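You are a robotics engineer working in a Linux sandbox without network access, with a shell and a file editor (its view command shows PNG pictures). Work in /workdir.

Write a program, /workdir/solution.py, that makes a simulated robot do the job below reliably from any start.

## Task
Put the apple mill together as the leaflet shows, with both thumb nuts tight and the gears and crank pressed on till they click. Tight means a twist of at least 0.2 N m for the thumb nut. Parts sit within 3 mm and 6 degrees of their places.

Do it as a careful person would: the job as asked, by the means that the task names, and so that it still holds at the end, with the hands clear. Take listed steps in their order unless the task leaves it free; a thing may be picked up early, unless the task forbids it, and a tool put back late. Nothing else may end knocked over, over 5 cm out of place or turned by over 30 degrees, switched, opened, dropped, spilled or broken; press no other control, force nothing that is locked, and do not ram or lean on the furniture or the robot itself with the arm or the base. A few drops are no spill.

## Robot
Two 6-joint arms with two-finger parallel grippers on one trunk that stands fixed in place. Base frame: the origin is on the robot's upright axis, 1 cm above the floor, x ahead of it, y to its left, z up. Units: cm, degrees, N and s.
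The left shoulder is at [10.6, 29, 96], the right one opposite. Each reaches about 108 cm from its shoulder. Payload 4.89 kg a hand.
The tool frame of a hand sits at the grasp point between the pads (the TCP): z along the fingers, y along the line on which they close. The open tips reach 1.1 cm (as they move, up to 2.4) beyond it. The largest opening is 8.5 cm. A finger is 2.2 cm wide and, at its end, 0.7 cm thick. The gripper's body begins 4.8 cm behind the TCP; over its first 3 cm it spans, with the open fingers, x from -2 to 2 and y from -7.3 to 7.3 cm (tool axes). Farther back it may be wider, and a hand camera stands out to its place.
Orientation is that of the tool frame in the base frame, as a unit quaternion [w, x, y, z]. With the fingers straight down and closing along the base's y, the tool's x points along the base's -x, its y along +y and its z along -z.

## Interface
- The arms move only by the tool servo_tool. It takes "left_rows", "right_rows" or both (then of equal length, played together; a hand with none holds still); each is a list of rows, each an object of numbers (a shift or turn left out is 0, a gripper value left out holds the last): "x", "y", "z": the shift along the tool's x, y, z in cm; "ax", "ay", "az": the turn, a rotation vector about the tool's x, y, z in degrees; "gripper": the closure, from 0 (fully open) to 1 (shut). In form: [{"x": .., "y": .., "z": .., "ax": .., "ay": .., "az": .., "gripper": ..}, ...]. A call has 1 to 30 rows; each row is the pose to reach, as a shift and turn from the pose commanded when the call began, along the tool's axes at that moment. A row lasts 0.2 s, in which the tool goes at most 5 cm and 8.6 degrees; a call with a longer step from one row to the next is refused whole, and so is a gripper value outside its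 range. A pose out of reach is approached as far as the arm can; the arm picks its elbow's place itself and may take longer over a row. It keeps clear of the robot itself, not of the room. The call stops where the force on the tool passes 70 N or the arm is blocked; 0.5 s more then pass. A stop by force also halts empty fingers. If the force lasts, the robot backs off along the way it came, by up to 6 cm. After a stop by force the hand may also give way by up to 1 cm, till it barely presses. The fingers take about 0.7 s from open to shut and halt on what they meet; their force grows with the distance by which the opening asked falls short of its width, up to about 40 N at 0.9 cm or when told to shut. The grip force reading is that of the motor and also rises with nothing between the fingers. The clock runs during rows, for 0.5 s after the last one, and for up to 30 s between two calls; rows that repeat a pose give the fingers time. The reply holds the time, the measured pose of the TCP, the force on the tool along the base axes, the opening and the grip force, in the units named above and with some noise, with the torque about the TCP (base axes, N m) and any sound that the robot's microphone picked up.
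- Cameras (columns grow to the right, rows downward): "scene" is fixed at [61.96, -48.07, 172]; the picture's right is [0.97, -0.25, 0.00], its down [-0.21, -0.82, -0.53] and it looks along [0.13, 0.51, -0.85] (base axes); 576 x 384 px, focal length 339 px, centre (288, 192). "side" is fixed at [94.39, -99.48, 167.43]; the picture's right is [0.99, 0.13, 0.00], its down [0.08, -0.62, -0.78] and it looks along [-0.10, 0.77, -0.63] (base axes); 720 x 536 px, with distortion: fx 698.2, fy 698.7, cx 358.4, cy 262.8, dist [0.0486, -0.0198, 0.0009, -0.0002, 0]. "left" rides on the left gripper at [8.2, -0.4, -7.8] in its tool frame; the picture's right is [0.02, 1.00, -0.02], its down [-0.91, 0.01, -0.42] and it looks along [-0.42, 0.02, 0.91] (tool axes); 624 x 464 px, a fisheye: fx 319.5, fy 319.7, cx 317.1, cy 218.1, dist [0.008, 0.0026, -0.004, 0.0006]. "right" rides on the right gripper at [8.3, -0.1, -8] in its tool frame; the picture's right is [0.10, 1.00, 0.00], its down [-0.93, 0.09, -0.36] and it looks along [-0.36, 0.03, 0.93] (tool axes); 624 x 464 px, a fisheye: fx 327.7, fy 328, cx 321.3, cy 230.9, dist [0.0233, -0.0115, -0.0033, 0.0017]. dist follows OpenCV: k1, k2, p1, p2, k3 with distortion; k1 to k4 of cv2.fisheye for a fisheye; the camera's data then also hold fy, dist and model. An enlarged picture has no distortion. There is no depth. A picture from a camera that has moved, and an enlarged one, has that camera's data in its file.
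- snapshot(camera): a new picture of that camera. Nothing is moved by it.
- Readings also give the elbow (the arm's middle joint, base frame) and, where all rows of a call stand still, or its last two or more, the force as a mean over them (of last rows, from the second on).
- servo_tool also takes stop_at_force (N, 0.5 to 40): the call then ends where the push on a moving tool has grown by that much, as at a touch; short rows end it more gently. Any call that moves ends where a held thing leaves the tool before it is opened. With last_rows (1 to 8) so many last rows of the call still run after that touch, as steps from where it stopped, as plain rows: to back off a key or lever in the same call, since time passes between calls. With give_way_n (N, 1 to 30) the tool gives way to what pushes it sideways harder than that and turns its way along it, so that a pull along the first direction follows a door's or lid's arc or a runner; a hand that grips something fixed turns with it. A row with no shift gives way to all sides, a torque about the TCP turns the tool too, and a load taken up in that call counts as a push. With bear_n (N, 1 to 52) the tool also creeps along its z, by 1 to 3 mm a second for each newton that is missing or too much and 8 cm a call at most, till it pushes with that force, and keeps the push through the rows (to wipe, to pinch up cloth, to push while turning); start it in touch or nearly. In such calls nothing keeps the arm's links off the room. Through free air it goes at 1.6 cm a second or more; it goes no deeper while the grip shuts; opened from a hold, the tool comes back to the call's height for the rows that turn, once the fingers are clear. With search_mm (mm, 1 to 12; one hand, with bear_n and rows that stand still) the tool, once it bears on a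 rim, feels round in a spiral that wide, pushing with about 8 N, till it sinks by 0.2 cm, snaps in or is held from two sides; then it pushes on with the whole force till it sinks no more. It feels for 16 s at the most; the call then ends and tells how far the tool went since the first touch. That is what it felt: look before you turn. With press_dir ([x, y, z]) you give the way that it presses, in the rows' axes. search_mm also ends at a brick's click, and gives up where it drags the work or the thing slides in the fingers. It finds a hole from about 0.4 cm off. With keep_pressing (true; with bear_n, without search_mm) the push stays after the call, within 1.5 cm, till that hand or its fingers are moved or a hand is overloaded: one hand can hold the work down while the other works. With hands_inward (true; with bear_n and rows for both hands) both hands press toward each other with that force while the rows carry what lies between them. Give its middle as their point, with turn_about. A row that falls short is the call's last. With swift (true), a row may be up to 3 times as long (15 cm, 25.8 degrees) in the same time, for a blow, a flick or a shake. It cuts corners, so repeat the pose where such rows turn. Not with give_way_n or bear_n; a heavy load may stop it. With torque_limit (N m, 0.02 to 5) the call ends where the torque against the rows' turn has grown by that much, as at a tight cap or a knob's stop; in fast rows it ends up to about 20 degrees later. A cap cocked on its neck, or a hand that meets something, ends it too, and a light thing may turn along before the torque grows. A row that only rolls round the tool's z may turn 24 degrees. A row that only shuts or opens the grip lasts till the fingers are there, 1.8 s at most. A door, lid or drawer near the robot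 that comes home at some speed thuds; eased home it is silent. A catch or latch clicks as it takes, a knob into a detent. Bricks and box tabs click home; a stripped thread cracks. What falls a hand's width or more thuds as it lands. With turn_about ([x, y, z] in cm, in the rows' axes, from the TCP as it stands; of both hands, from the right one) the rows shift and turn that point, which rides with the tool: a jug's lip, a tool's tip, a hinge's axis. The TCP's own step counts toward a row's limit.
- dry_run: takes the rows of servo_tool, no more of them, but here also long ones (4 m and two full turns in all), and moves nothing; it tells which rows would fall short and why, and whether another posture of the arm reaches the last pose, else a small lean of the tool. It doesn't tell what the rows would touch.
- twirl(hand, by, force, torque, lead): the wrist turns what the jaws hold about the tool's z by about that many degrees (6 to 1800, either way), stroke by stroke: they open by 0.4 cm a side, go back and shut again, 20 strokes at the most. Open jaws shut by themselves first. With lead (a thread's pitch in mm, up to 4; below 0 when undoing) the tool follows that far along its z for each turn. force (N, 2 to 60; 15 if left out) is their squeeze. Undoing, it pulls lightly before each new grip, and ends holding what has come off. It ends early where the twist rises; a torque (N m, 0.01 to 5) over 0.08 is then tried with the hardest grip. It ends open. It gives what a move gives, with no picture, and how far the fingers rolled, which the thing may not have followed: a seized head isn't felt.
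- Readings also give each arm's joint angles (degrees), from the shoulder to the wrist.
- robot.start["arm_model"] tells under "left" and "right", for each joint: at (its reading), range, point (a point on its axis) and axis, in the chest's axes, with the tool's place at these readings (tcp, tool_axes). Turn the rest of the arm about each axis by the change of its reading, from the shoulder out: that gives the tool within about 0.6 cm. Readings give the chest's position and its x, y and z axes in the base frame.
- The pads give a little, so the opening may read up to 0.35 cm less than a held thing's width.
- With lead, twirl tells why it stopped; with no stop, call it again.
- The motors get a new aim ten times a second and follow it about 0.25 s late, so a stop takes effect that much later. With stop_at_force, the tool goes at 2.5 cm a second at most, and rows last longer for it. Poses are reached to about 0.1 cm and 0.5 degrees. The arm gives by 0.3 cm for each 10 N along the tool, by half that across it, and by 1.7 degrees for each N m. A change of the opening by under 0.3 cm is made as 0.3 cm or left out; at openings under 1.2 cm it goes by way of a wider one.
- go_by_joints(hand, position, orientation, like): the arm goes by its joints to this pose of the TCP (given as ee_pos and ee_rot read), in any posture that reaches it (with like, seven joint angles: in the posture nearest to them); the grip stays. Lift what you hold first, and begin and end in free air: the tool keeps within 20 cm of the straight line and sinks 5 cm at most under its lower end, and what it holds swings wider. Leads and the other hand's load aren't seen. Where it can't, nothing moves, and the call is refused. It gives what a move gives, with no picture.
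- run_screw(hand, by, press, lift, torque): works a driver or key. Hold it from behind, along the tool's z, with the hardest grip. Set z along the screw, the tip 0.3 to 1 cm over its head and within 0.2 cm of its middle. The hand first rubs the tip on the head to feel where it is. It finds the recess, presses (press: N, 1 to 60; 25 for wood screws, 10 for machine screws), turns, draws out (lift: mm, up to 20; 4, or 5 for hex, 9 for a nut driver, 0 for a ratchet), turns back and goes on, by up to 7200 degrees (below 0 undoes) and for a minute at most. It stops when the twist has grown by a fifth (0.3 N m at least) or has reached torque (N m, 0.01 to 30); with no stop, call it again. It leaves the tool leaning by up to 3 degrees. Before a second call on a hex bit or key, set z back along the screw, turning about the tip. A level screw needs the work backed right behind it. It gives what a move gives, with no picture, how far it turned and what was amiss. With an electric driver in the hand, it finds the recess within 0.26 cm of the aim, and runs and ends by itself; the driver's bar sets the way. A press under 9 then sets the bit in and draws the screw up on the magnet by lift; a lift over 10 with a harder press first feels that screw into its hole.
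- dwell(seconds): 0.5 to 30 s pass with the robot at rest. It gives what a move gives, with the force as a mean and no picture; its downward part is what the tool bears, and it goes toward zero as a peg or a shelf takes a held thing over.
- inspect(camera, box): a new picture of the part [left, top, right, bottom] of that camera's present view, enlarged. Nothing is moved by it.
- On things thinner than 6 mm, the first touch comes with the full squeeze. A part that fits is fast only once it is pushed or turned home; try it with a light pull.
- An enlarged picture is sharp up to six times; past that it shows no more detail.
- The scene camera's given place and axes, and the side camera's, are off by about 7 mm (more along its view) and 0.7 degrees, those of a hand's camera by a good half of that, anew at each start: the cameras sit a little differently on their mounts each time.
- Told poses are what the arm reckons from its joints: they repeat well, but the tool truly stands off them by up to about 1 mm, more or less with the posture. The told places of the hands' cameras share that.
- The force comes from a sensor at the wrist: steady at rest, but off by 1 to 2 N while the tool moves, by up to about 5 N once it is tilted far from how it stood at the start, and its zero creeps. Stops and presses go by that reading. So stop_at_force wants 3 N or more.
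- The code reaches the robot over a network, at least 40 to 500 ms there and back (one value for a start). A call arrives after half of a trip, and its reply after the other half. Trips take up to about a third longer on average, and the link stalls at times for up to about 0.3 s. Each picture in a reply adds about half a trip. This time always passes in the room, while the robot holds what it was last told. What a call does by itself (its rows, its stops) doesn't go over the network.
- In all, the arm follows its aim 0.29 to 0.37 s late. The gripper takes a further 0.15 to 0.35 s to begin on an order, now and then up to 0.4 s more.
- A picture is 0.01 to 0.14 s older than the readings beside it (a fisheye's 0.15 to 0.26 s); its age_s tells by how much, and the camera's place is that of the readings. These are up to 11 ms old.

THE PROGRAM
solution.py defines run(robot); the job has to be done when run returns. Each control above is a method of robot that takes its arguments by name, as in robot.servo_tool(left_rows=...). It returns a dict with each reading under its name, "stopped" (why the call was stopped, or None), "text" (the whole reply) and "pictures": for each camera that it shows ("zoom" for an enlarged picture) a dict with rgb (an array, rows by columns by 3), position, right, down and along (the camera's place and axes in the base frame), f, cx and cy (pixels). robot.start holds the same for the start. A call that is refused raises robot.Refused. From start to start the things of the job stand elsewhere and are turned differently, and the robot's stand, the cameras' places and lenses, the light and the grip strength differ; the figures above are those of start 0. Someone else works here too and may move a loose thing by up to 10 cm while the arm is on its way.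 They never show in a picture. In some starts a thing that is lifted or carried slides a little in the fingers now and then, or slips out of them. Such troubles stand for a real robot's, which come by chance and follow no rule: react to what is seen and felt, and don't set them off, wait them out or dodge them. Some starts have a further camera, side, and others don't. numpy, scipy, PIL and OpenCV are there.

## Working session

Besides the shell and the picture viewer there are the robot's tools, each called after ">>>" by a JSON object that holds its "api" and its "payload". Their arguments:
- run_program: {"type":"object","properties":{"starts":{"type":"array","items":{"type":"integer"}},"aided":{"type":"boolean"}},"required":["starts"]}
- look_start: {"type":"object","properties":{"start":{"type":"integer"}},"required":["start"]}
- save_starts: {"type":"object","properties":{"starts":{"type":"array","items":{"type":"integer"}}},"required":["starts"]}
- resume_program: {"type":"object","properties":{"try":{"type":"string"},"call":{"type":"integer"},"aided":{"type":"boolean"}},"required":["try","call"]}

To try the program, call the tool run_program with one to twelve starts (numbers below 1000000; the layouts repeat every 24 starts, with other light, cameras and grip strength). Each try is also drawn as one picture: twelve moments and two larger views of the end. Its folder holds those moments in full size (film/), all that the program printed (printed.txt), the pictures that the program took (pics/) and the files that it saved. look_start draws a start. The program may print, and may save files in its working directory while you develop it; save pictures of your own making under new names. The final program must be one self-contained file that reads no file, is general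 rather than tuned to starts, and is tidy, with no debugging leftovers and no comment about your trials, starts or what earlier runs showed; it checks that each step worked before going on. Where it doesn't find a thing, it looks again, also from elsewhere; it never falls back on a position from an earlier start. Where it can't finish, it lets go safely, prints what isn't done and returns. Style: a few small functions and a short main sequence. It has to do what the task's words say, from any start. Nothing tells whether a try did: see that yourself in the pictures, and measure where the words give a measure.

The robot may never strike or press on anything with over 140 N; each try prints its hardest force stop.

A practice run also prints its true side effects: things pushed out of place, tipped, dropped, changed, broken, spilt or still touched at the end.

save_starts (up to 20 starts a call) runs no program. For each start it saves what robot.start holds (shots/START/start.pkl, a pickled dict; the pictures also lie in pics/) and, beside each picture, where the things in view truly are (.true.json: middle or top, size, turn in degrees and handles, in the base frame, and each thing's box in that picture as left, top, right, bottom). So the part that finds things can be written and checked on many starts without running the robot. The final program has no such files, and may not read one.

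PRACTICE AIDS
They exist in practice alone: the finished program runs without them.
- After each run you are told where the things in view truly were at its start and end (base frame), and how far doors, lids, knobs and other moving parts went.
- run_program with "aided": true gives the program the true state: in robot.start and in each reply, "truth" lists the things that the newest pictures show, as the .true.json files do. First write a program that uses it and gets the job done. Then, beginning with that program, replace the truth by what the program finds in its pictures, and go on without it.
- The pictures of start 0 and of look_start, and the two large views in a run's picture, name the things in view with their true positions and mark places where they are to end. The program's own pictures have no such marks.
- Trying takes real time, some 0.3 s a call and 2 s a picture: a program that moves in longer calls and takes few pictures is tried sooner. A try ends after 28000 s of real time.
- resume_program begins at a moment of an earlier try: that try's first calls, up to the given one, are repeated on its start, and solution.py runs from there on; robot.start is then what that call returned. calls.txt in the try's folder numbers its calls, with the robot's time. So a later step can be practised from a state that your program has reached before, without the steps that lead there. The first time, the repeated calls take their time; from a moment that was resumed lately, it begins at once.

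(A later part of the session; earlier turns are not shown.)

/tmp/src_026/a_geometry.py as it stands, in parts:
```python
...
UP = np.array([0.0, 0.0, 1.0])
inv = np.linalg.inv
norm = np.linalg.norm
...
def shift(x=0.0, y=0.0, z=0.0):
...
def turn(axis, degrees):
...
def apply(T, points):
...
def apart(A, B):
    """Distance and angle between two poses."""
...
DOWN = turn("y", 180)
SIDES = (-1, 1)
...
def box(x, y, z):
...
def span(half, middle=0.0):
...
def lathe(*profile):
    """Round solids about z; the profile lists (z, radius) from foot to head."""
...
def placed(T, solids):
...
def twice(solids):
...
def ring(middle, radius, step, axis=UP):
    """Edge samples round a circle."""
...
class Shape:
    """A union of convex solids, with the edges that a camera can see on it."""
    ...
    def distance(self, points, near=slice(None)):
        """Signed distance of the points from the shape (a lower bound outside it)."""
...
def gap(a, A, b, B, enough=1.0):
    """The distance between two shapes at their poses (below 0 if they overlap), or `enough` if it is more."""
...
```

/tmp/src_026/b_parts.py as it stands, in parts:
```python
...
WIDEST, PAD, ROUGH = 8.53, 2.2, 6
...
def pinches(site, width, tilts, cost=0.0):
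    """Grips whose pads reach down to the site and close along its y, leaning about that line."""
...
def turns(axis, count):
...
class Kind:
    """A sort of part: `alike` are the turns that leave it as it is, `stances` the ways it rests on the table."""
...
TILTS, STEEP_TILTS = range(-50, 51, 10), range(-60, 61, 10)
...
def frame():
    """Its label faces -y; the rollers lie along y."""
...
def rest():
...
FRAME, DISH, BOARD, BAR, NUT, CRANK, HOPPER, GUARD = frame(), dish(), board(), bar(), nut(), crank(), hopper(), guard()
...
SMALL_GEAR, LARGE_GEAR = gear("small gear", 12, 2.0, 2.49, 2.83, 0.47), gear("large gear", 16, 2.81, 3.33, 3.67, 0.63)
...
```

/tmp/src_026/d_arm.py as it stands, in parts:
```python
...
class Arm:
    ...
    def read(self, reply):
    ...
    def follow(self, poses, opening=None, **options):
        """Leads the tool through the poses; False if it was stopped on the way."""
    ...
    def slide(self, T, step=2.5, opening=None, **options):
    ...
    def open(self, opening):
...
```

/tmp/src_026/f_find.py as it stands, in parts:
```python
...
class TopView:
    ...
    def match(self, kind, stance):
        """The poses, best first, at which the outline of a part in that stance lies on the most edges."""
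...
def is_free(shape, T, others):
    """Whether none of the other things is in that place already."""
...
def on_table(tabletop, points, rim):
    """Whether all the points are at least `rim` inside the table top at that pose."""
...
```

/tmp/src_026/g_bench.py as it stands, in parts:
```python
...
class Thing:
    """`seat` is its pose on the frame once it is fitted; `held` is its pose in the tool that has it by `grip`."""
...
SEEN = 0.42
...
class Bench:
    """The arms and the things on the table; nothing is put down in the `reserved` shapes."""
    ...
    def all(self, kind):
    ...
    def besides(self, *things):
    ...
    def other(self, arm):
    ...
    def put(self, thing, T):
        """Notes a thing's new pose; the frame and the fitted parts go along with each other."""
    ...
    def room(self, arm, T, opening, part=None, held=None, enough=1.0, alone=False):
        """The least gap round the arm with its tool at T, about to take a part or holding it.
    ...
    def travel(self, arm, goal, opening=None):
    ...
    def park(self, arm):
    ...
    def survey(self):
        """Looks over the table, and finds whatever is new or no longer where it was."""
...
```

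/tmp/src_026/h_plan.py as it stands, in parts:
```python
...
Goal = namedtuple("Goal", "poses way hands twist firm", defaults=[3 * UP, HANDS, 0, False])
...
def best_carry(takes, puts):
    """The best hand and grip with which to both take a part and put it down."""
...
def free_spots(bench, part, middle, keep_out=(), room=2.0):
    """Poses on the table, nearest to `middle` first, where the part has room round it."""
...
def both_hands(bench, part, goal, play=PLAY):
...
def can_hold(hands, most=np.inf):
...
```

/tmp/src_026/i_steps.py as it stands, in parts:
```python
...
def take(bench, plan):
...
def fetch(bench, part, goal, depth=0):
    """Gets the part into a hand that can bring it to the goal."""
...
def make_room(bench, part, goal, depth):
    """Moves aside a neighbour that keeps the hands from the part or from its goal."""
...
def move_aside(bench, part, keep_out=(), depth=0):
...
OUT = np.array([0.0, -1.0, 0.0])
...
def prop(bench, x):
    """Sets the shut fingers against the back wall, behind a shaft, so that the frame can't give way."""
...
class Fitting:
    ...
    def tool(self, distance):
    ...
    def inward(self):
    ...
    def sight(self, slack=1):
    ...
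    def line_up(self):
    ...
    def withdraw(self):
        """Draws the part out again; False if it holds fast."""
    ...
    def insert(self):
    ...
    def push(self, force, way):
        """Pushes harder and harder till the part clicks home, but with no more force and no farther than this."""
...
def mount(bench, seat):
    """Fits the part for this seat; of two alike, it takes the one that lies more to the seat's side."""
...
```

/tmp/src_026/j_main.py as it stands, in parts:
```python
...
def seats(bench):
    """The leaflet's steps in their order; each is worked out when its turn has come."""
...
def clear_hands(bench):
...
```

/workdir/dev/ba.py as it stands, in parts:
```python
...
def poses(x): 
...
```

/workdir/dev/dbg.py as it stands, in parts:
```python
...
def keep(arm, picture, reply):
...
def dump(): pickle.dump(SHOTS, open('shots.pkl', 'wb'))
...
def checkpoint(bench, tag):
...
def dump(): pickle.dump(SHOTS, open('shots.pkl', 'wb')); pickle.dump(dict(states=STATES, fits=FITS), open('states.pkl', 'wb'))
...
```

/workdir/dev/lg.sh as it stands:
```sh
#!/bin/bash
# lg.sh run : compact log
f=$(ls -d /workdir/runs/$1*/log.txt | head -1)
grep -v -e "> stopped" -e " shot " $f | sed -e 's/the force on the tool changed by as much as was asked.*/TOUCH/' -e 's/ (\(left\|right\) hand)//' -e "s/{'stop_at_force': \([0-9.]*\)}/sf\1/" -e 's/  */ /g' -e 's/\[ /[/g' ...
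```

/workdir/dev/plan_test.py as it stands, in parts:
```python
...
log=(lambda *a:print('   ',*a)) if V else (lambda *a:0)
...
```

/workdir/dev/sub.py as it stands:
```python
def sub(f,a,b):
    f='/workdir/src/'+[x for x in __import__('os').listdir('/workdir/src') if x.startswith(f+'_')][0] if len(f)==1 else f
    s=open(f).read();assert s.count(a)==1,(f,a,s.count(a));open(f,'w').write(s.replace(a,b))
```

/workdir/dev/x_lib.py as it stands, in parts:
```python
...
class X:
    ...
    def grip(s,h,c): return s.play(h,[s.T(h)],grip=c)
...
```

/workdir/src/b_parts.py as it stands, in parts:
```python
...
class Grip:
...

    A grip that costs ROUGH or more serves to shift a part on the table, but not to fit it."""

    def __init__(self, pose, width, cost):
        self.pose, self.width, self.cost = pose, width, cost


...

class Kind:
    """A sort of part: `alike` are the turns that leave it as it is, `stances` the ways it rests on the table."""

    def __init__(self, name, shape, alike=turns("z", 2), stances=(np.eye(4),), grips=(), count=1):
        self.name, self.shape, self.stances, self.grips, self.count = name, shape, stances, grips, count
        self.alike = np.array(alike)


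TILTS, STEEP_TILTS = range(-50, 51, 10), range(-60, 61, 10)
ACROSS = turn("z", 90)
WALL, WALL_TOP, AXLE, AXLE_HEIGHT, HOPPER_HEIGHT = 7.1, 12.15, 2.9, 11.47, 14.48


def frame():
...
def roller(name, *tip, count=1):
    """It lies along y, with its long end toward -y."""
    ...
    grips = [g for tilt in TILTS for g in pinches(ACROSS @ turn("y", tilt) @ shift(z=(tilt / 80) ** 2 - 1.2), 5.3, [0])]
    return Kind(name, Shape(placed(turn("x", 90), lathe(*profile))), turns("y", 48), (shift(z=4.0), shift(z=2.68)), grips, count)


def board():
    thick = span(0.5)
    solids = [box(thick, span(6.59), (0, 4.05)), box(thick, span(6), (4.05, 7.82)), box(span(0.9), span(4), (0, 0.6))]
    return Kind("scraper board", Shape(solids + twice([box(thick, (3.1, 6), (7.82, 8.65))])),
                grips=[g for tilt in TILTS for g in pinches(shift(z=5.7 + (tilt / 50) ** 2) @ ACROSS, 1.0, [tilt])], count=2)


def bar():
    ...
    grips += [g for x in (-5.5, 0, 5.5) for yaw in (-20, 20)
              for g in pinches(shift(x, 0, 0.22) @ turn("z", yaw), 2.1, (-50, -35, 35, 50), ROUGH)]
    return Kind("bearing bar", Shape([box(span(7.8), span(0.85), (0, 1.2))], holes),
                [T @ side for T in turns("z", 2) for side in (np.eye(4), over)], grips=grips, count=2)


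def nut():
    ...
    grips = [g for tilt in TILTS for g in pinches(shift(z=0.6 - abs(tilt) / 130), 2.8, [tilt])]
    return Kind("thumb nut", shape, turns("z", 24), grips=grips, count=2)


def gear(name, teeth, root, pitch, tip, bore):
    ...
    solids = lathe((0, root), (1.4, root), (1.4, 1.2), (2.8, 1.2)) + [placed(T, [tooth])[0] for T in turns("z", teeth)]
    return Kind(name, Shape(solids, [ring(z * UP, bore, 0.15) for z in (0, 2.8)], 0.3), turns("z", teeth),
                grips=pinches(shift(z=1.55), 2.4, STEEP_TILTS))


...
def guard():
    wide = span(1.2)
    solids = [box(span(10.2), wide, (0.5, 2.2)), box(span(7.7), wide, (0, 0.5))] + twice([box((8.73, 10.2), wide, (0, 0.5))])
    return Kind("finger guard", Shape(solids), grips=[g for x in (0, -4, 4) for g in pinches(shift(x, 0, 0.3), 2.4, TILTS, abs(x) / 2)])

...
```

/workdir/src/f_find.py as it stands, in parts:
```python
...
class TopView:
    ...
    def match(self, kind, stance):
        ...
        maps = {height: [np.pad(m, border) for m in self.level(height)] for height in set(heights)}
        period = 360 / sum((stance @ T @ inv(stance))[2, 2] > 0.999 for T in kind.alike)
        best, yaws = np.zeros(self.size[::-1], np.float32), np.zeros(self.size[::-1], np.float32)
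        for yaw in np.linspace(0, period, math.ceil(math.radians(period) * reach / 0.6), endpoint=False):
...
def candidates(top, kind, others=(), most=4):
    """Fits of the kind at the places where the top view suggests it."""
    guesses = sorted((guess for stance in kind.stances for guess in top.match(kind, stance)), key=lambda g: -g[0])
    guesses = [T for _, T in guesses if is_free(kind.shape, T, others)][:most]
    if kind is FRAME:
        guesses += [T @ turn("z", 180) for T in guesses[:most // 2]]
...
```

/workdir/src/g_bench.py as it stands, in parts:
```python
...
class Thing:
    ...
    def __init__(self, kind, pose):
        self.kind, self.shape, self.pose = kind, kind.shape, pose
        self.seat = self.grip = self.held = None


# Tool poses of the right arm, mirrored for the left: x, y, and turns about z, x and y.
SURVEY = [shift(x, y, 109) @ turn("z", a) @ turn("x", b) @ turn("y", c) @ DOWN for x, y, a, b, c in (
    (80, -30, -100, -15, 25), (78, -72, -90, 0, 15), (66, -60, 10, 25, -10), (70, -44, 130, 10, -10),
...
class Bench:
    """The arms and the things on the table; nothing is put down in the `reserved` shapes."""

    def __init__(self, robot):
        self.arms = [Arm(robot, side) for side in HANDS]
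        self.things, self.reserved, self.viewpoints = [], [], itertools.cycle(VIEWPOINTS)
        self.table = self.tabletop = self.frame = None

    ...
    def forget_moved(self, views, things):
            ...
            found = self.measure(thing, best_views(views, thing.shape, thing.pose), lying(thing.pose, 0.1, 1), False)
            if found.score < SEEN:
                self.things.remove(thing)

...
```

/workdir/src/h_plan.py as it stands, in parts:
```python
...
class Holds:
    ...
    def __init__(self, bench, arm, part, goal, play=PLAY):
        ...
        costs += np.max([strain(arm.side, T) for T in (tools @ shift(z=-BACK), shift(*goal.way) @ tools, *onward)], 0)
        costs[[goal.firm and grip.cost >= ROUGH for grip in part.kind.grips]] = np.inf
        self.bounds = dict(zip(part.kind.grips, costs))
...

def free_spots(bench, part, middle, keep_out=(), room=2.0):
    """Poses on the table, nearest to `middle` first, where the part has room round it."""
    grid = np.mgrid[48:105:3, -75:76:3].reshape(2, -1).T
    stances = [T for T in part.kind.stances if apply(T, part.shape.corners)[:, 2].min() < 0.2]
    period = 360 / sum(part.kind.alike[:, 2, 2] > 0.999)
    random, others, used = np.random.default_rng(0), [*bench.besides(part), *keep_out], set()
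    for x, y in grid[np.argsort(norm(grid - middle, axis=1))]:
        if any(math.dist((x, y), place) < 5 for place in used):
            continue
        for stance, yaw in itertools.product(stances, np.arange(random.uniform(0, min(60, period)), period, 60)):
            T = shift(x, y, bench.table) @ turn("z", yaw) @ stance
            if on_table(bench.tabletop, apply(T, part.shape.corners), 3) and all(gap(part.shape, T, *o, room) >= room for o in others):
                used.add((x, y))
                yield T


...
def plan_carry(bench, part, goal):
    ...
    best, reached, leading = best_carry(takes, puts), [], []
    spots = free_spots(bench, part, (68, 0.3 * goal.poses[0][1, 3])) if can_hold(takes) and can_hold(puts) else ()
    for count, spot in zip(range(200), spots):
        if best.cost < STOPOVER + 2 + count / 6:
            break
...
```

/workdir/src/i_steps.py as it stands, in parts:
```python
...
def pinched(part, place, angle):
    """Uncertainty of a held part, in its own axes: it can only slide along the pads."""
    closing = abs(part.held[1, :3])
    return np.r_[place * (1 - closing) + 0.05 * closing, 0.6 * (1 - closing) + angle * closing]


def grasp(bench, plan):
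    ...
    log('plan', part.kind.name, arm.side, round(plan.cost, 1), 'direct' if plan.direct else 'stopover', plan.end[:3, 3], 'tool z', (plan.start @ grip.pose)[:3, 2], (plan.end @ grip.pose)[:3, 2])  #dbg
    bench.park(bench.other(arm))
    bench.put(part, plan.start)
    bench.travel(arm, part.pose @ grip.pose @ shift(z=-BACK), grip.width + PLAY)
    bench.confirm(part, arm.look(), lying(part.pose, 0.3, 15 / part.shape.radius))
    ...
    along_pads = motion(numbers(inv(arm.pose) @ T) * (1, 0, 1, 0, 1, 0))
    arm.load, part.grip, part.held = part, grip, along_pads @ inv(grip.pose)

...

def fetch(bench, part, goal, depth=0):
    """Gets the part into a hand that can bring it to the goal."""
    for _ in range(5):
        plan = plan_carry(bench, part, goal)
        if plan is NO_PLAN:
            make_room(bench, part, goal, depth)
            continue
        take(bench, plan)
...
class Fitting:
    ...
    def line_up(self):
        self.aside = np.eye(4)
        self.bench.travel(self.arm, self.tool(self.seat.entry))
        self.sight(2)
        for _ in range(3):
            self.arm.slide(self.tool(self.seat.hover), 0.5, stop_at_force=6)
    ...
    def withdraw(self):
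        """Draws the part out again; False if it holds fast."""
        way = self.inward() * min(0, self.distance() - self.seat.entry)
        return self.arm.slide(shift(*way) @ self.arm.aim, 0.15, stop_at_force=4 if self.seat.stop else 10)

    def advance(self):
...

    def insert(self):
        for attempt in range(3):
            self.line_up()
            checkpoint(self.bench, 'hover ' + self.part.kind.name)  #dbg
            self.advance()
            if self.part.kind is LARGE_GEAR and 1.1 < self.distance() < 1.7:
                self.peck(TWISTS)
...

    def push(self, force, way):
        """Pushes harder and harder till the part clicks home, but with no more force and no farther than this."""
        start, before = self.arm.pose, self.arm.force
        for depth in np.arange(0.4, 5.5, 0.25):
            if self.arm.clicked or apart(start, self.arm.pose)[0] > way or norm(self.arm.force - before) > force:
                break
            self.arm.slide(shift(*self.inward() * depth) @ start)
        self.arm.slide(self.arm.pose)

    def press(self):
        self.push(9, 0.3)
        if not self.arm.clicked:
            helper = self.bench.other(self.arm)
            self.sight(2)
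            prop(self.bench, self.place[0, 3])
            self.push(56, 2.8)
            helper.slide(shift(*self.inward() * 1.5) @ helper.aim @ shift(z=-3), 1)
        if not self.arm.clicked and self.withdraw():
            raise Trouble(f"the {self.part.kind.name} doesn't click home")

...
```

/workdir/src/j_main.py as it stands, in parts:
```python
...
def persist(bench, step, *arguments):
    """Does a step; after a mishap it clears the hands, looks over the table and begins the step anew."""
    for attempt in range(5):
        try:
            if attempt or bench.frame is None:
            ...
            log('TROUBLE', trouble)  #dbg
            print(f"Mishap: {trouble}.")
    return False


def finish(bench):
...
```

```bash
cd /workdir && cat > /tmp/e.py <<'EOF'
exec(open('dev/sub.py').read())
sub('b','''class Kind:
    """A sort of part: `alike` are the turns that leave it as it is, `stances` the ways it rests on the table."""

    def __init__(self, name, shape, alike=turns("z", 2), stances=(np.eye(4),), grips=(), count=1):
        self.name, self.shape, self.stances, self.grips, self.count = name, shape, stances, grips, count
        self.alike = np.array(alike)
''','''class Kind:
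    """A sort of part: `alike` are the turns that leave it as it is, `stances` the ways it is laid on the table,
    and `falls` the other ways in which it can come to rest."""

    def __init__(self, name, shape, alike=turns("z", 2), stances=(np.eye(4),), grips=(), count=1, falls=()):
        self.name, self.shape, self.stances, self.grips, self.count = name, shape, list(stances), grips, count
        self.alike = np.array(alike)
        self.falls = [shift(z=-apply(T, shape.corners)[:, 2].min()) @ T for T in falls]

    def period(self, stance):
        """The least turn on the table after which it looks the same."""
        return 360 / sum((stance @ self.alike @ inv(stance))[:, 2, 2] > 0.999)
''')
sub('b','''    return Kind(name, Shape(placed(turn("x", 90), lathe(*profile))), turns("y", 48), (shift(z=4.0), shift(z=2.68)), grips, count)''',
'''    stances = [shift(z=height) for height in (4.0, 2.68)]
    return Kind(name, Shape(placed(turn("x", 90), lathe(*profile))), turns("y", 48), stances, grips, count)''')
sub('b','''    return Kind("scraper board", Shape(solids + twice([box(thick, (3.1, 6), (7.82, 8.65))])),
                grips=[g for tilt in TILTS for g in pinches(shift(z=5.7 + (tilt / 50) ** 2) @ ACROSS, 1.0, [tilt])], count=2)
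''','''    ears = twice([box(thick, (3.1, 6), (7.82, 8.65))])
    grips = [g for tilt in TILTS for g in pinches(shift(z=5.7 + (tilt / 50) ** 2) @ ACROSS, 1.0, [tilt])]
    for s, tilt in itertools.product(SIDES, (42, 50)):
        grips += pinches(shift(0.5, 4.55 * s, 7.85) @ turn("y", tilt), 2.9, [0], ROUGH)
    return Kind("scraper board", Shape(solids + ears), grips=grips, count=2, falls=[turn("y", 92.8)])
''')
sub('b','''    return Kind("bearing bar", Shape([box(span(7.8), span(0.85), (0, 1.2))], holes),
                [T @ side for T in turns("z", 2) for side in (np.eye(4), over)], grips=grips, count=2)
''','''    grips += pinches(shift(0, -0.63, 0.6) @ inv(ON_SIDE), 1.2, SLANTS, ROUGH)
    alike = [T @ side for T in turns("z", 2) for side in (np.eye(4), over)]
    shape = Shape([box(span(7.8), span(0.85), (0, 1.2))], holes)
    return Kind("bearing bar", shape, alike, grips=grips, count=2, falls=[ON_SIDE, ON_END])
''')
sub('b','''@ turn("z", yaw), 2.1, (-50, -35, 35, 50), ROUGH)]''','''@ turn("z", yaw), 2.1, SLANTS, ROUGH)]''')
sub('b','''TILTS, STEEP_TILTS = range(-50, 51, 10), range(-60, 61, 10)
ACROSS = turn("z", 90)
''','''TILTS, STEEP_TILTS, SLANTS = range(-50, 51, 10), range(-60, 61, 10), (-55, -45, -35, 35, 45, 55)
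ACROSS, ON_SIDE, ON_END = turn("z", 90), turn("x", 90), turn("y", 90)
''')
sub('b','''    return Kind("thumb nut", shape, turns("z", 24), grips=grips, count=2)''',
'''    grips += [g for tilt in (45, 125, 135, 145) for g in pinches(shift(-0.3, 0, 0.92) @ turn("y", tilt), 2.8, [0], ROUGH)]
    return Kind("thumb nut", shape, turns("z", 24), grips=grips, count=2, falls=[DOWN, ON_END, turn("y", 50.5)])''')
sub('b','''    return Kind(name, Shape(solids, [ring(z * UP, bore, 0.15) for z in (0, 2.8)], 0.3), turns("z", teeth),
                grips=pinches(shift(z=1.55), 2.4, STEEP_TILTS))
''','''    shape = Shape(solids, [ring(z * UP, bore, 0.15) for z in (0, 2.8)], 0.3)
    half_pitch = turn("z", 180 / teeth)
    flat = apply(half_pitch, shape.corners)[:, 0].max()
    grips = pinches(shift(z=1.55), 2.4, STEEP_TILTS)
    for tilt in (115, 125, 135, 145):
        grips += pinches(shift(z=0.7) @ half_pitch @ turn("y", tilt) @ shift(z=-1), 2 * flat, [0], ROUGH)
    leaning = turn("y", 180 - math.degrees(math.atan2(1.4, flat - 1.2)))
    return Kind(name, shape, turns("z", teeth), grips=grips, falls=[T @ half_pitch for T in (DOWN, ON_END, leaning)])
''')
sub('b','''    return Kind("finger guard", Shape(solids), grips=[g for x in (0, -4, 4) for g in pinches(shift(x, 0, 0.3), 2.4, TILTS, abs(x) / 2)])''',
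'''    grips = [g for x in (0, -4, 4) for g in pinches(shift(x, 0, 0.3), 2.4, TILTS, abs(x) / 2)]
    grips += pinches(shift(0, -0.9, 1.1) @ inv(ON_SIDE), 2.2, SLANTS, ROUGH) + pinches(shift(z=1.9) @ DOWN, 2.4, SLANTS, ROUGH)
    return Kind("finger guard", Shape(solids), grips=grips, falls=[ON_SIDE, ON_END, DOWN])''')
sub('f','''        period = 360 / sum((stance @ T @ inv(stance))[2, 2] > 0.999 for T in kind.alike)
''','''        period = kind.period(stance)
''')
sub('f','''    guesses = sorted((guess for stance in kind.stances for guess in top.match(kind, stance)), key=lambda g: -g[0])
    guesses = [T for _, T in guesses if is_free(kind.shape, T, others)][:most]
''','''    guesses = []
    for stance in kind.stances + kind.falls:
        guesses += itertools.islice((T for _, T in top.match(kind, stance) if is_free(kind.shape, T, others)), most)
''')
sub('g','''        self.seat = self.grip = self.held = None
''','''        self.seat = self.grip = self.held = None

    def has_fallen(self):
        return all(((self.pose @ self.kind.alike)[:, 2, :3] @ T[2, :3]).max() < 0.8 for T in self.kind.stances)
''')
sub('h','''def free_spots(bench, part, middle, keep_out=(), room=2.0):''','''def free_spots(bench, part, middle, keep_out=(), room=2.0, falls=False):''')
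sub('h','''    stances = [T for T in part.kind.stances if apply(T, part.shape.corners)[:, 2].min() < 0.2]
    period = 360 / sum(part.kind.alike[:, 2, 2] > 0.999)
    random, others, used = np.random.default_rng(0), [*bench.besides(part), *keep_out], set()
''','''    stances = [T for T in part.kind.stances + part.kind.falls * falls if apply(T, part.shape.corners)[:, 2].min() < 0.2]
    random, others, used = np.random.default_rng(0), [*bench.besides(part), *keep_out], set()
''')
sub('h','''        for stance, yaw in itertools.product(stances, np.arange(random.uniform(0, min(60, period)), period, 60)):
            T = shift(x, y, bench.table) @ turn("z", yaw) @ stance
            if on_table(bench.tabletop, apply(T, part.shape.corners), 3) and all(gap(part.shape, T, *o, room) >= room for o in others):
                used.add((x, y))
                yield T
''','''        site = shift(x, y, bench.table) @ turn("z", random.uniform(0, 60))
        for T in (site @ turn("z", yaw) @ S for S in stances for yaw in np.arange(0, part.kind.period(S), 60)):
            if on_table(bench.tabletop, apply(T, part.shape.corners), 3) \\
                    and all(gap(part.shape, T, *other, room) >= room for other in others):
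                used.add((x, y))
                yield T
''')
sub('h','''    spots = free_spots(bench, part, (68, 0.3 * goal.poses[0][1, 3])) if can_hold(takes) and can_hold(puts) else ()
    for count, spot in zip(range(200), spots):
''','''    spots = free_spots(bench, part, (68, 0.3 * goal.poses[0][1, 3]), falls=part.has_fallen())
    for count, spot in zip(range(200 * (can_hold(takes) and can_hold(puts))), spots):
''')
EOF
python3 /tmp/e.py; cat dev/plan_test.py dev/sv.py dev/gripcheck.py; nproc
```

```text
# plan_test.py starts...: the whole job on a fake bench (planning and routes only)
exec(open('/workdir/dev/lib.py').read())
V='-v' in sys.argv
log=(lambda *a:print('   ',*a)) if V else (lambda *a:0)
def setp(a,T):
    if a.load: a.load.pose=T@a.load.held
    a.pose=a.aim=T;a.joints=posture(a.side,T);assert not np.isnan(a.joints).any(),'unreachable'
def follow(a,poses,opening=None,**k):
    for T in poses:
        q=a.joints;setp(a,T);assert abs(a.joints-q).max()<60,('jump',q,a.joints)
    if opening is not None: a.opening=max(opening,a.target) if opening==0 else opening
    return True
FakeArm.follow=follow;FakeArm.slide=Arm.slide;FakeArm.open=Arm.open;FakeArm.look=lambda s:None;FakeArm.target=0
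Bench.confirm=lambda *a:None
def see_load(b,arm,v): b.put(arm.load,arm.pose@arm.load.held)
_take=grasp;NOTES=[]
def grasp(b,plan): plan.arm.target=plan.grip.width;NOTES.append(f"{plan.part.kind.name.split()[-1][:3]}{plan.arm.side[0].upper()}{plan.cost:.0f}{'' if plan.direct else '>'}");_take(b,plan);plan.arm.target=0
def press(s):
    h=s.bench.other(s.arm);prop(s.bench,s.place[0,3]);h.slide(shift(*s.inward()*2.1)@h.aim@shift(z=-3),1)
def insert(s): s.line_up();s.arm.slide(s.tool(0))
def leave(s): let_go(s.arm);s.part.seat=s.place
Fitting.press=press;Fitting.insert=insert;Fitting.leave=leave;Fitting.tighten=lambda s:0;Fitting.mesh=lambda s,v:0
for a in [a for a in sys.argv[1:] if a[0]!='-']:
    s=int(a);b=fake_bench(s) if s<100 else synthetic(s);t=time.time();NOTES.clear()
    F=b.frame.pose
    try:
        stand_frame(b)
        for seat in seats(b): mount(b,seat)
        clear_hands(b);res='ok'
    except (Trouble,AssertionError) as e:
        res=f'FAIL {e}';cv2.imwrite(f'/tmp/fail_{a}.png',cv2.putText(topmap(b,4),a,(5,25),0,1,(0,0,0),2))
        if V: import traceback;traceback.print_exc()
    G=b.frame.pose
    print(a,F[:2,3].round(),round(heading(F)),'->',G[:2,3].round(),round(heading(G)),' '.join(NOTES),res,round(time.time()-t),'s',flush=True)
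exec(open('/workdir/dev/lib.py').read())
def survey_of(run):
    f=f'/tmp/sv_{run}.pkl';L=shots(run+'*')
    L=[s for s in L if s['pose'][2,3]>107.5 and s['pose'][2,3]<110.5][:14]
    views=[view_of(s,np.eye(4)) for s in L]
    if not os.path.exists(f):
        c,P=calibrate(views);pickle.dump((c,P,[v.pose for v in views]),open(f,'wb'))
    c,P,ps=pickle.load(open(f,'rb'))
    for v,p in zip(views,ps): v.pose=p
    over=((P[:,:2]>WORKSPACE[0])&(P[:,:2]<WORKSPACE[1])).all(1)&(P[:,2]>40)
    return views,P,commonest(P[over,2],.12)
exec(open('/workdir/dev/lib.py').read())
for k in kinds().values():
    bad=[]
    for g in k.grips[::2]:
        J=jaws(round(g.width+.6,1));d=min(gap(J,g.pose@shift(z=-z),k.shape,np.eye(4)) for z in(0,1,2,4))
        tip=tip_reach(g.width);P=np.mgrid[-1.05:1.1:.1,0:1,tip-3.7:tip:.1].reshape(3,-1).T
        area=[round(float((k.shape.distance(apply(g.pose,P+(0,s*g.width/2,0)))<.12).sum()*.01),1) for s in SIDES]
        if d<.15 or min(area)<.5: bad.append((g.pose[:3,2].round(1).tolist(),round(float(d),2),area))
    if k.grips: print(k.name,len(k.grips),bad)
2
```

```bash
cd /workdir && cat > /tmp/e.py <<'EOF'
exec(open('dev/sub.py').read())
sub('b','''    A grip that costs ROUGH or more serves to shift a part on the table, but not to fit it."""
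''','''    A rough grip serves to shift a part on the table or to turn it over, but not to fit it."""
''')
sub('b','''        self.pose, self.width, self.cost = pose, width, cost
''','''        self.pose, self.width, self.cost, self.rough = pose, width, cost, cost == ROUGH
''')
sub('h','goal.firm and grip.cost >= ROUGH','goal.firm and grip.rough')
sub('g','''    """The arms and the things on the table; nothing is put down in the `reserved` shapes."""
''','''    """The arms and the things on the table; nothing is put down in the `reserved` shapes.

    `handled` is the part that a hand went for last."""
''')
sub('g','self.table = self.tabletop = self.frame = None','self.table = self.tabletop = self.frame = self.handled = None')
sub('g','''            if found.score < SEEN:
                self.things.remove(thing)''','''            if found.score < SEEN or thing is self.handled:
                self.things.remove(thing)''')
sub('i','''    """Uncertainty of a held part, in its own axes: it can only slide along the pads."""
    closing = abs(part.held[1, :3])
    return np.r_[place * (1 - closing) + 0.05 * closing, 0.6 * (1 - closing) + angle * closing]
''','''    """Uncertainty of a held part, in its own axes: it can only slide along the pads, and a gear roll between them."""
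    closing, rolling = abs(part.held[1, :3]), UP * (part.kind in (SMALL_GEAR, LARGE_GEAR))
    return np.r_[place * (1 - closing) + 0.05 * closing, 0.6 * (1 - closing) + angle * (closing + rolling)]
''')
sub('i','''    bench.park(bench.other(arm))
    bench.put(part, plan.start)
''','''    bench.handled, part.grip = part, grip
    bench.park(bench.other(arm))
    bench.put(part, plan.start)
''')
sub('i','arm.load, part.grip, part.held = part, grip, along_pads','arm.load, part.held = part, along_pads')
sub('i','''    """Gets the part into a hand that can bring it to the goal."""
''','''    """Gets the part into a hand that can bring it to the goal; a fallen one is first laid the right way up."""
    if part.has_fallen():
        move_aside(bench, part)
''')
sub('i','def fetch(bench, part, goal, depth=0):','def fetch(bench, part, goal):')
sub('i','''            make_room(bench, part, goal, depth)
''','''            make_room(bench, part, goal, 0)
''')
sub('i','''        self.aside = np.eye(4)
        self.bench.travel(self.arm, self.tool(self.seat.entry))
        self.sight(2)
''','''        self.aside = np.eye(4)
        self.sight(2)
''')
sub('i','''        way = self.inward() * min(0, self.distance() - self.seat.entry)
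        return self.arm.slide(shift(*way) @ self.arm.aim, 0.15, stop_at_force=4 if self.seat.stop else 10)
''','''        before = self.distance()
        out = shift(*self.inward() * min(0, before - self.seat.entry)) @ self.arm.aim
        return self.arm.slide(out, 0.15, stop_at_force=4 if self.seat.stop else 10) \\
            or self.distance() > before + 0.6 and self.withdraw()
''')
sub('i','''    def insert(self):
        for attempt''','''    def insert(self):
        self.bench.travel(self.arm, self.tool(self.seat.entry))
        if self.seat.way is OUT:
            self.sight(2)
            prop(self.bench, self.place[0, 3])
        for attempt''')
sub('i','''    def push(self, force, way):
        """Pushes harder and harder till the part clicks home, but with no more force and no farther than this."""
        start, before = self.arm.pose, self.arm.force
        for depth in np.arange(0.4, 5.5, 0.25):
            if self.arm.clicked or apart(start, self.arm.pose)[0] > way or norm(self.arm.force - before) > force:
                break
            self.arm.slide(shift(*self.inward() * depth) @ start)
        self.arm.slide(self.arm.pose)

    def press(self):
        self.push(9, 0.3)
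        if not self.arm.clicked:
            helper = self.bench.other(self.arm)
            self.sight(2)
            prop(self.bench, self.place[0, 3])
            self.push(56, 2.8)
            helper.slide(shift(*self.inward() * 1.5) @ helper.aim @ shift(z=-3), 1)
''','''    def press(self):
        """Pushes harder and harder till the part clicks home, and takes the other hand off the frame."""
        start, before, helper = self.arm.pose, self.arm.force, self.bench.other(self.arm)
        for depth in np.arange(0.4, 5.5, 0.25):
            if self.arm.clicked or apart(start, self.arm.pose)[0] > 2.8 or norm(self.arm.force - before) > 56:
                break
            self.arm.slide(shift(*self.inward() * depth) @ start)
        self.arm.slide(self.arm.pose)
        helper.slide(shift(*self.inward() * 1.5) @ helper.aim @ shift(z=-3), 1)
''')
sub('j','''    for attempt in range(5):
        try:''','''    for attempt in range(8):
        try:''')
sub('j','''            print(f"Mishap: {trouble}.")
''','''            print(f"Mishap: {trouble}.")
            if bench.handled:
                bench.handled.grip.cost += 0.7
''')
sub('j','looks over the table and begins the step anew."""','looks over the table and tries anew, rather by another grip."""')
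EOF
python3 /tmp/e.py; python3 dev/gripcheck.py; dev/lg.sh 026_start5 200 | sed -n '/^ *774 plan/,/^ *912 plan/p' | tail -32
```

```text
frame 20 []
pulp dish 88 [([0.0, 0.8, -0.6], 0.15, [5.1, 5.1]), ([-0.0, -0.8, -0.6], 0.15, [5.1, 5.1])]
scraper board 30 [([-0.7, 0.0, -0.7], 0.07, [0.5, 0.5]), ([-0.8, 0.0, -0.6], 0.07, [0.4, 0.4]), ([-0.7, 0.0, -0.7], 0.07, [0.5, 0.5]), ([-0.8, 0.0, -0.6], 0.07, [0.4, 0.4])]
bearing bar 162 [([0.8, -0.3, -0.6], 0.05, [0.6, 0.6]), ([0.7, -0.2, -0.7], 0.12, [0.6, 0.5]), ([0.5, -0.2, -0.8], 0.1, [0.6, 0.5]), ([-0.5, 0.2, -0.8], 0.1, [0.5, 0.6]), ([-0.7, 0.2, -0.7], 0.12, [0.5, 0.6]), ([-0.8, 0.3, -0.6], 0.05, [0.6, 0.6]), ([0.8, 0.3, -0.6], 0.05, [0.6, 0.6]), ([0.7, 0.2, -0.7], 0.12, [0.5, 0.6]), ([0.5, 0.2, -0.8], 0.1, [0.5, 0.6]), ([-0.5, -0.2, -0.8], 0.1, [0.6, 0.5]), ([-0.7, -0.2, -0.7], 0.12, [0.6, 0.5]), ([-0.8, -0.3, -0.6], 0.05, [0.6, 0.6]), ([0.8, -0.3, -0.6], 0.05, [0.6, 0.6]), ([0.7, -0.2, -0.7], 0.12, [0.6, 0.5]), ([0.5, -0.2, -0.8], 0.1, [0.6, 0.5]), ([-0.5, 0.2, -0.8], 0.1, [0.5, 0.6]), ([-0.7, 0.2, -0.7], 0.12, [0.5, 0.6]), ([-0.8, 0.3, -0.6], 0.05, [0.6, 0.6]), ([0.8, 0.3, -0.6], 0.05, [0.6, 0.6]), ([0.7, 0.2, -0.7], 0.12, [0.5, 0.6]), ([0.5, 0.2, -0.8], 0.1, [0.5, 0.6]), ([-0.5, -0.2, -0.8], 0.1, [0.6, 0.5]), ([-0.7, -0.2, -0.7], 0.12, [0.6, 0.5]), ([-0.8, -0.3, -0.6], 0.05, [0.6, 0.6]), ([0.8, -0.3, -0.6], 0.05, [0.6, 0.6]), ([0.7, -0.2, -0.7], 0.12, [0.6, 0.5]), ([0.5, -0.2, -0.8], 0.1, [0.6, 0.5]), ([-0.5, 0.2, -0.8], 0.1, [0.5, 0.6]), ([-0.7, 0.2, -0.7], 0.12, [0.5, 0.6]), ([-0.8, 0.3, -0.6], 0.05, [0.6, 0.6]), ([0.8, 0.3, -0.6], 0.05, [0.6, 0.6]), ([0.7, 0.2, -0.7], 0.12, [0.5, 0.6]), ([0.5, 0.2, -0.8], 0.1, [0.5, 0.6]), ([-0.5, -0.2, -0.8], 0.1, [0.6, 0.5]), ([-0.7, -0.2, -0.7], 0.12, [0.6, 0.5]), ([-0.8, -0.3, -0.6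], 0.05, [0.6, 0.6])]
thumb nut 30 [([-0.6, 0.0, 0.8], 0.28, [0.4, 0.4])]
crank 176 [([1.0, 0.0, 0.0], 0.15, [1.4, 1.4]), ([-1.0, 0.0, -0.0], 0.15, [1.4, 1.4]), ([0.5, 0.9, 0.0], 0.1, [3.5, 4.0]), ([-0.5, 0.9, -0.0], 0.1, [4.0, 3.5])]
hopper 28 [([0.6, -0.2, -0.7], 0.14, [6.0, 6.5]), ([-0.6, -0.2, -0.7], 0.14, [6.0, 6.5])]
finger guard 90 [([0.8, -0.6, -0.0], -0.02, [4.9, 4.9]), ([-0.8, -0.6, -0.0], -0.02, [4.9, 4.9])]
roller 22 []
long roller 22 []
short roller 22 []
small gear 34 []
large gear 34 []
 817 #306 r 28 sf6 at [68.43 -24.69 85.95] err [-.23 .05 -.15 .08 .04 -.02] F [-.2 -1.4 -.4] M [-.09 .03 .03] w 2.28 stopped in row 28: TOUCH
 817 distance .17
 819 fit small gear .57 235 [-.02 .01 .03 -.17 .16 .5]
 819 fit small gear .56 228 [-.09 .01 .05 -.12 .3 .43]
 819 fit frame .76 192 [.02 0 -.03 .08 .02 .04]
 819 distance .1
 823 #308 r 2 at [68.46 -24.69 85.96] err [-.32 .04 -.29 -.03 -.27 .14] F [-6.9 -10. -1.3] M [-.13 .05 .01] w 2.28 
 827 #309 r 2 at [68.44 -24.69 85.98] err [. -.02 -.02 -.2 .03 .09] F [-.4 -1.5 -2.2] M [-.1 .06 .02] w 2.28 
 829 fit small gear .57 235 [-.02 .01 .03 -.16 .17 .52]
 829 fit small gear .56 227 [-.08 .01 .04 -.09 .34 .46]
 829 fit frame .74 196 [-.03 -.02 . .05 0 .01]
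 835 #311 l 1 at [40.01 67.93 112.98] err [.04 -.06 .02 -.04 .11 -.03] F [.3 -.4 .1] M [.05 .06 .02] w .0 
 853 #312 l 30 at [80.87 -.93 85.06] err [-.05 .08 . .13 -.05 -.16] F [.2 -.5 -2.6] M [-.2 .18 -.02] w .0 
 857 #313 l 1 at [80.88 -.9 85.05] err [-.02 .1 -.01 .13 -.05 -.16] F [.1 -.4 -2.6] M [-.2 .17 -.02] w .0 
 864 #314 l 10 sf5 at [80.24 -3.94 82.53] err [-.07 .03 -.01 .13 -.05 -.16] F [.2 -.2 -2.4] M [-.2 .19 -.04] w .0 
 873 #315 l 25 sf4 at [79.54 -4.96 82.51] err [.4 .69 -.86 .05 .01 -.14] F [.7 . -2.8] M [-.16 .21 -.08] w .0 stopped in row 16: TOUCH
 877 #316 r 2 at [68.44 -24.67 85.98] err [-.31 .03 -.25 -.07 -.11 .04] F [-5.4 -10.8 -1.6] M [-.08 .05 .04] w 2.28 
 882 #317 r 2 at [68.46 -24.67 85.96] err [-.5 .05 -.39 -.11 -.37 .19] F [-8.5 -15.8 -.2] M [-.17 .13 .06] w 2.28 
 886 #318 r 2 at [68.47 -24.67 85.97] err [-.68 .06 -.56 -.17 -.55 .23] F [-12.4 -20.5 -1.3] M [-.17 .18 .09] w 2.28 
 890 #319 r 2 at [68.5 -24.67 85.94] err [-.88 .09 -.68 -.04 -.86 .34] F [-18.7 -26.9 .9] M [-.27 .22 .08] w 2.28 
 894 #320 r 2 at [68.51 -24.64 85.98] err [-1.03 .08 -.86 -.08 -1.01 .33] F [-22.4 -31. .3] M [-.34 .29 .11] w 2.28 
 898 #321 r 2 at [68.56 -24.49 86.03] err [-1.07 .04 -.96 -.04 -1.14 .4] F [-24.6 -33.8 2.4] M [-.35 .4 .14] w 2.28 
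 898 > heard: snap
 902 #322 r 2 at [68.53 -24.52 86.] err [-.05 -.01 0 -.04 -.15 -.01] F [.5 -1.1 -2.1] M [-.13 .12 .04] w 2.28 
 907 #323 l 6 at [80.79 -1.41 84.41] err [.03 .03 .01 .08 -.06 -.02] F [.1 -.9 -2.7] M [-.17 .16 -.04] w .0 
 909 #324 r 1 at [68.53 -24.53 86.03] err [-.03 0 -.03 -.04 -.15 -.01] F [.9 .1 1.] M [-.1 .07 .03] w 3.2 
 910 #325 r 5 at [65.61 -29.33 93.04] err [-.03 -.04 -.01 -.09 -.16 .13] F [1.4 .4 .6] M [-.1 .09 .07] w 3.2 
 912 fit frame .7 356 [-.01 .06 -.01 -.03 .01 -.01]
 912 fit small gear .5 285 [-.03 .02 .02 -.09 .75 .94]
 912 seated small gear .5 [-.03 .02 .02 -.09 .75 .94]
 912 checkpoint 326 done small gear
 912 plan large gear right 6.0 direct [75.5 -24.09 84.82] tool z [-.17 -.75 -.64] [.46 .47 -.75]
```

```bash
cd /workdir && cat > /tmp/e.py <<'EOF'
exec(open('dev/sub.py').read())
sub('b','(-55, -45, -35, 35, 45, 55)','(-50, -35, 35, 50)')
sub('dev/plan_test.py','''h=s.bench.other(s.arm);prop(s.bench,s.place[0,3]);h''','''h=s.bench.other(s.arm);h''')
sub('dev/plan_test.py','''def insert(s): s.line_up();s.arm.slide(s.tool(0))''','''def insert(s):
    s.bench.travel(s.arm,s.tool(s.seat.entry))
    if s.seat.way is OUT: prop(s.bench,s.place[0,3])
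    s.line_up();s.arm.slide(s.tool(0))
def topple(b,kind,r):
    for t in b.all(kind):
        if t.seat is None and kind.falls and not t.has_fallen():
            for k in range(30):
                j=r.choice([j for j in range(len(kind.falls)) if not(kind in(BAR,GUARD) and j==1)]);T=turn('z',r.uniform(0,360))@kind.falls[j];T=shift(*(apply(t.pose,t.shape.middle)-apply(T,t.shape.middle))[:2]+r.normal(size=2)*2,b.table)@T
                if all(gap(t.shape,T,*o)>.5 for o in b.besides(t)): t.pose=T;NOTES.append(f'[{j}]');break''')
sub('dev/plan_test.py','''for seat in seats(b): mount(b,seat)''','''r=np.random.default_rng(s)
        for seat in seats(b):
            if '-f' in sys.argv: topple(b,seat.kind,r)
            mount(b,seat)''')
EOF
python3 /tmp/e.py; cat dev/pt.sh; (timeout 560 python3 dev/plan_test.py -f 0 1 3 > /tmp/a.txt 2>&1 & timeout 560 python3 dev/plan_test.py -f 4 7 8 > /tmp/b.txt 2>&1; wait); cat /tmp/a.txt /tmp/b.txt
```

```text
#!/bin/bash
# pt.sh "starts for core 1" "starts for core 2"
cd /workdir; export OMP_NUM_THREADS=1 OPENBLAS_NUM_THREADS=1
(timeout 570 python3 dev/plan_test.py $1 > /tmp/r0.txt 2>&1 & timeout 570 python3 dev/plan_test.py $2 > /tmp/r1.txt 2>&1; wait); cat /tmp/r0.txt /tmp/r1.txt
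0 [83. 11.] -84 -> [72.  6.] -159 hopR1 geaL0 fraL0 disL0 rolL0 rolL3 [0] boaL0 boaL11 boaL5 [0] boaL11 boaL1 [0] [0] barR22> barR5 barR2 barR22> barR5 barR2 [0] [0] nutL28> nutL10 nutL1 nutR28> nutR11 nutR1 [1] geaL5 geaL5 [1] geaR5 geaL6 hopR1 craR33> craL17> craL6 hopR1 [0] guaL22> guaL5 guaL0 ok 171 s
1 [ 94. -18.] -14 -> [ 74. -12.] -14 craL0 hopR3 disR0 boaR2 boaL2 nutL0 fraR0 geaR6 fraR0 disR0 rolR0 rolR3 [0] [0] boaL11 boaL2 boaR11 boaR1 [0] [0] barR22> barR5 barR2 barR22> barR5 barR2 [2] [0] nutR1 nutR1 nutL28> nutL11 nutL1 [2] geaR19> geaR5 geaR5 [2] geaR20> geaR5 geaR6 craL19> craR6 hopR2 [0] guaL22> guaL5 guaL0 ok 142 s
3 [73. 25.] -170 -> [73. 25.] -170 disL0 rolL0 rolL3 [0] [0] boaL11 boaL12 boaL1 [0] boaL11 boaL1 [0] [0] barL22> barR5 barR6 barR22> barL5 barL2 [0] [2] nutR28> nutL10 nutL1 craR0 nutL1 nutL1 [1] geaR5 geaL5 [0] geaR22> geaL5 geaL6 craR27> craR17> craL6 hopL1 [0] guaL22> guaR5 guaL0 ok 123 s
4 [84. 19.] -75 -> [74. 22.] -30 disL0 nutL0 fraL0 disL0 rolL2 rolL4 [0] [0] boaL12 boaL1 boaL11 boaL1 [0] [0] barR22> barL5 barL2 hopL1 barR24> barR5 barR10> barL2 [2] [1] nutL26> nutR10 nutR1 nutL1 nutL1 [1] geaL5 geaL12> geaR5 [0] geaR22> geaR5 geaR6 craR17> craR6 hopL1 [0] guaL22> guaL5 guaL0 ok 143 s
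7 [ 91. -27.] -94 -> [ 78. -21.] -12 nutL0 fraR0 disR3 rolR0 rolR3 [0] [0] FAIL there is no way to move the scraper board 4 s
8 [88. 20.] 96 -> [71.  3.] 6 craR0 hopL1 fraL1 disL0 rolL0 rolL4 [0] [0] FAIL there is no way to move the scraper board 15 s
```

```bash
cd /workdir && cat > /tmp/e.py <<'EOF'
exec(open('dev/sub.py').read())
sub('b','''    return Kind("scraper board"''','''    grips += pinches(shift(-0.3, 0, 3.91) @ ON_END @ ACROSS, 7.8, (-35, 0, 35), ROUGH)
    return Kind("scraper board"''')
EOF
python3 /tmp/e.py; dev/pt.sh "-f 7 9 10" "-f 8 11 2"
cat > dev/drop.py <<'EOF'
import traceback
def run(robot):
    try:
        b = Bench(robot); clear_hands(b); b.survey(); checkpoint(b, 'survey')
        for kind, k, height, tilt in DROPS:
            try:
                part = b.all(kind)[0]
                takes = both_hands(b, part, Goal([part.pose]))
                if tilt:
                    for h in takes:
                        for g in h.bounds:
                            lean = np.degrees(np.arccos(np.clip(-(h.poses @ g.pose)[:, 2, 2], -1, 1)))
                            h.bounds[g] += 50 * (abs(lean - min(50, tilt / 2)) > 12)
                plan = best_carry(takes, takes); arm = plan.arm
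                take(b, plan)
                arm.slide(shift(z=height - 3) @ arm.aim)
                if tilt:
                    T = min((arm.aim @ turn('y', s * tilt) for s in SIDES), key=lambda T: T[2, 2])
                    if b.room(arm, T, 4, part) > 0.5: arm.slide(T)
                    else: log('no tilt')
                arm.load = None
                arm.follow([arm.aim] * 5, min(WIDEST, plan.grip.width + 3))
                b.things.remove(part)
                b.things.append(Thing(Kind('ghost', part.shape), plan.start))
            except Trouble as t:
                log('TROUBLE', t); clear_hands(b)
        clear_hands(b)
        b.things = [t for t in b.things if t.kind.name != 'ghost']; keep = b.things[:]
        for _ in range(2):
            b.things = keep[:]
            b.survey(); checkpoint(b, 'survey')
    except Exception: log(traceback.format_exc()); print(traceback.format_exc()[-600:])
    dump()
EOF
echo "DROPS=[(k,0,12,0) for k in PARTS for _ in range(k.count)]" > /tmp/d.py; python3 build.py dev/drop.py /tmp/d.py
```

```text
7 [ 91. -27.] -94 -> [ 78. -21.] -12 nutL0 fraR0 disR3 rolR0 rolR3 [0] [0] boaL24> boaL11 boaL2 boaL24> boaR11 boaR1 [0] [0] barR22> barR5 barR3 barR22> barR5 barR2 [1] [1] nutR11 nutR1 nutL26> nutL11 nutL8> nutR1 [0] geaR22> geaR5 geaR5 [0] geaR22> geaR5 geaR6 craR19> craR8 hopL2 [2] guaL23> guaL5 guaL2 ok 141 s
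9 [83. 16.] -81 -> [76. 15.] 9 nutL0 fraL0 disL0 rolL0 rolL3 [0] [0] boaL24> boaL11 boaL18> boaL1 boaL12 boaL18> boaL1 [0] [0] FAIL there is no way to move the bearing bar 30 s
10 [85. -8.] -92 -> [74.  5.] -2 disL0 nutL0 fraR0 disL0 rolR0 rolR3 [0] boaL24> boaL11 boaL1 [0] boaL11 boaL1 [0] [0] barR22> barR5 barR2 barR22> barR5 barR3 [0] [1] nutR11 nutR10> nutR1 nutL29> nutL11 nutL1 [1] geaL5 geaL12> geaR5 [2] geaR20> geaR5 geaR6 craR24> craR17> craR6 hopL1 [0] guaL23> guaL5 guaL0 ok 129 s
8 [88. 20.] 96 -> [71.  3.] 6 craR0 hopL1 fraL1 disL0 rolL0 rolL4 [0] [0] boaL24> boaL11 boaL1 boaL11 boaL1 [0] [0] barL22> barR5 barR3 barR22> barR5 barR3 [1] [1] nutR26> nutL10 nutL1 nutL26> nutR10 nutR8> nutL1 [1] geaL19> geaR5 geaR5 [1] geaR19> geaR5 geaR6 craR17> craR6 hopL1 [0] guaL22> guaL5 guaL0 ok 186 s
11 [82. -8.] -81 -> [75. -1.] -36 disR0 fraL0 disR0 rolL0 rolL3 [0] boaL1 boaL24> boaL11 boaL6 [0] [0] barR22> barR5 barR2 barR22> barR5 barR3 [2] [2] nutR2 nutR1 FAIL there is no way to move the thumb nut 67 s
2 [ 87. -10.] -165 -> [ 79. -16.] -180 nutL0 fraL0 disR0 rolR0 rolR3 [0] boaL11 boaL6 [0] boaL11 boaL2 [0] [0] barR22> barR5 barR3 barR22> barR5 barR2 [0] [0] nutL28> nutR10 nutR1 nutL28> nutR10 nutR1 [2] hopR2 geaR20> geaL5 geaL5 [0] geaL22> geaR5 geaR13> geaL6 craR24> craL17> craL6 hopR1 [0] guaL23> guaL5 guaR1 ok 152 s
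1960 lines
```

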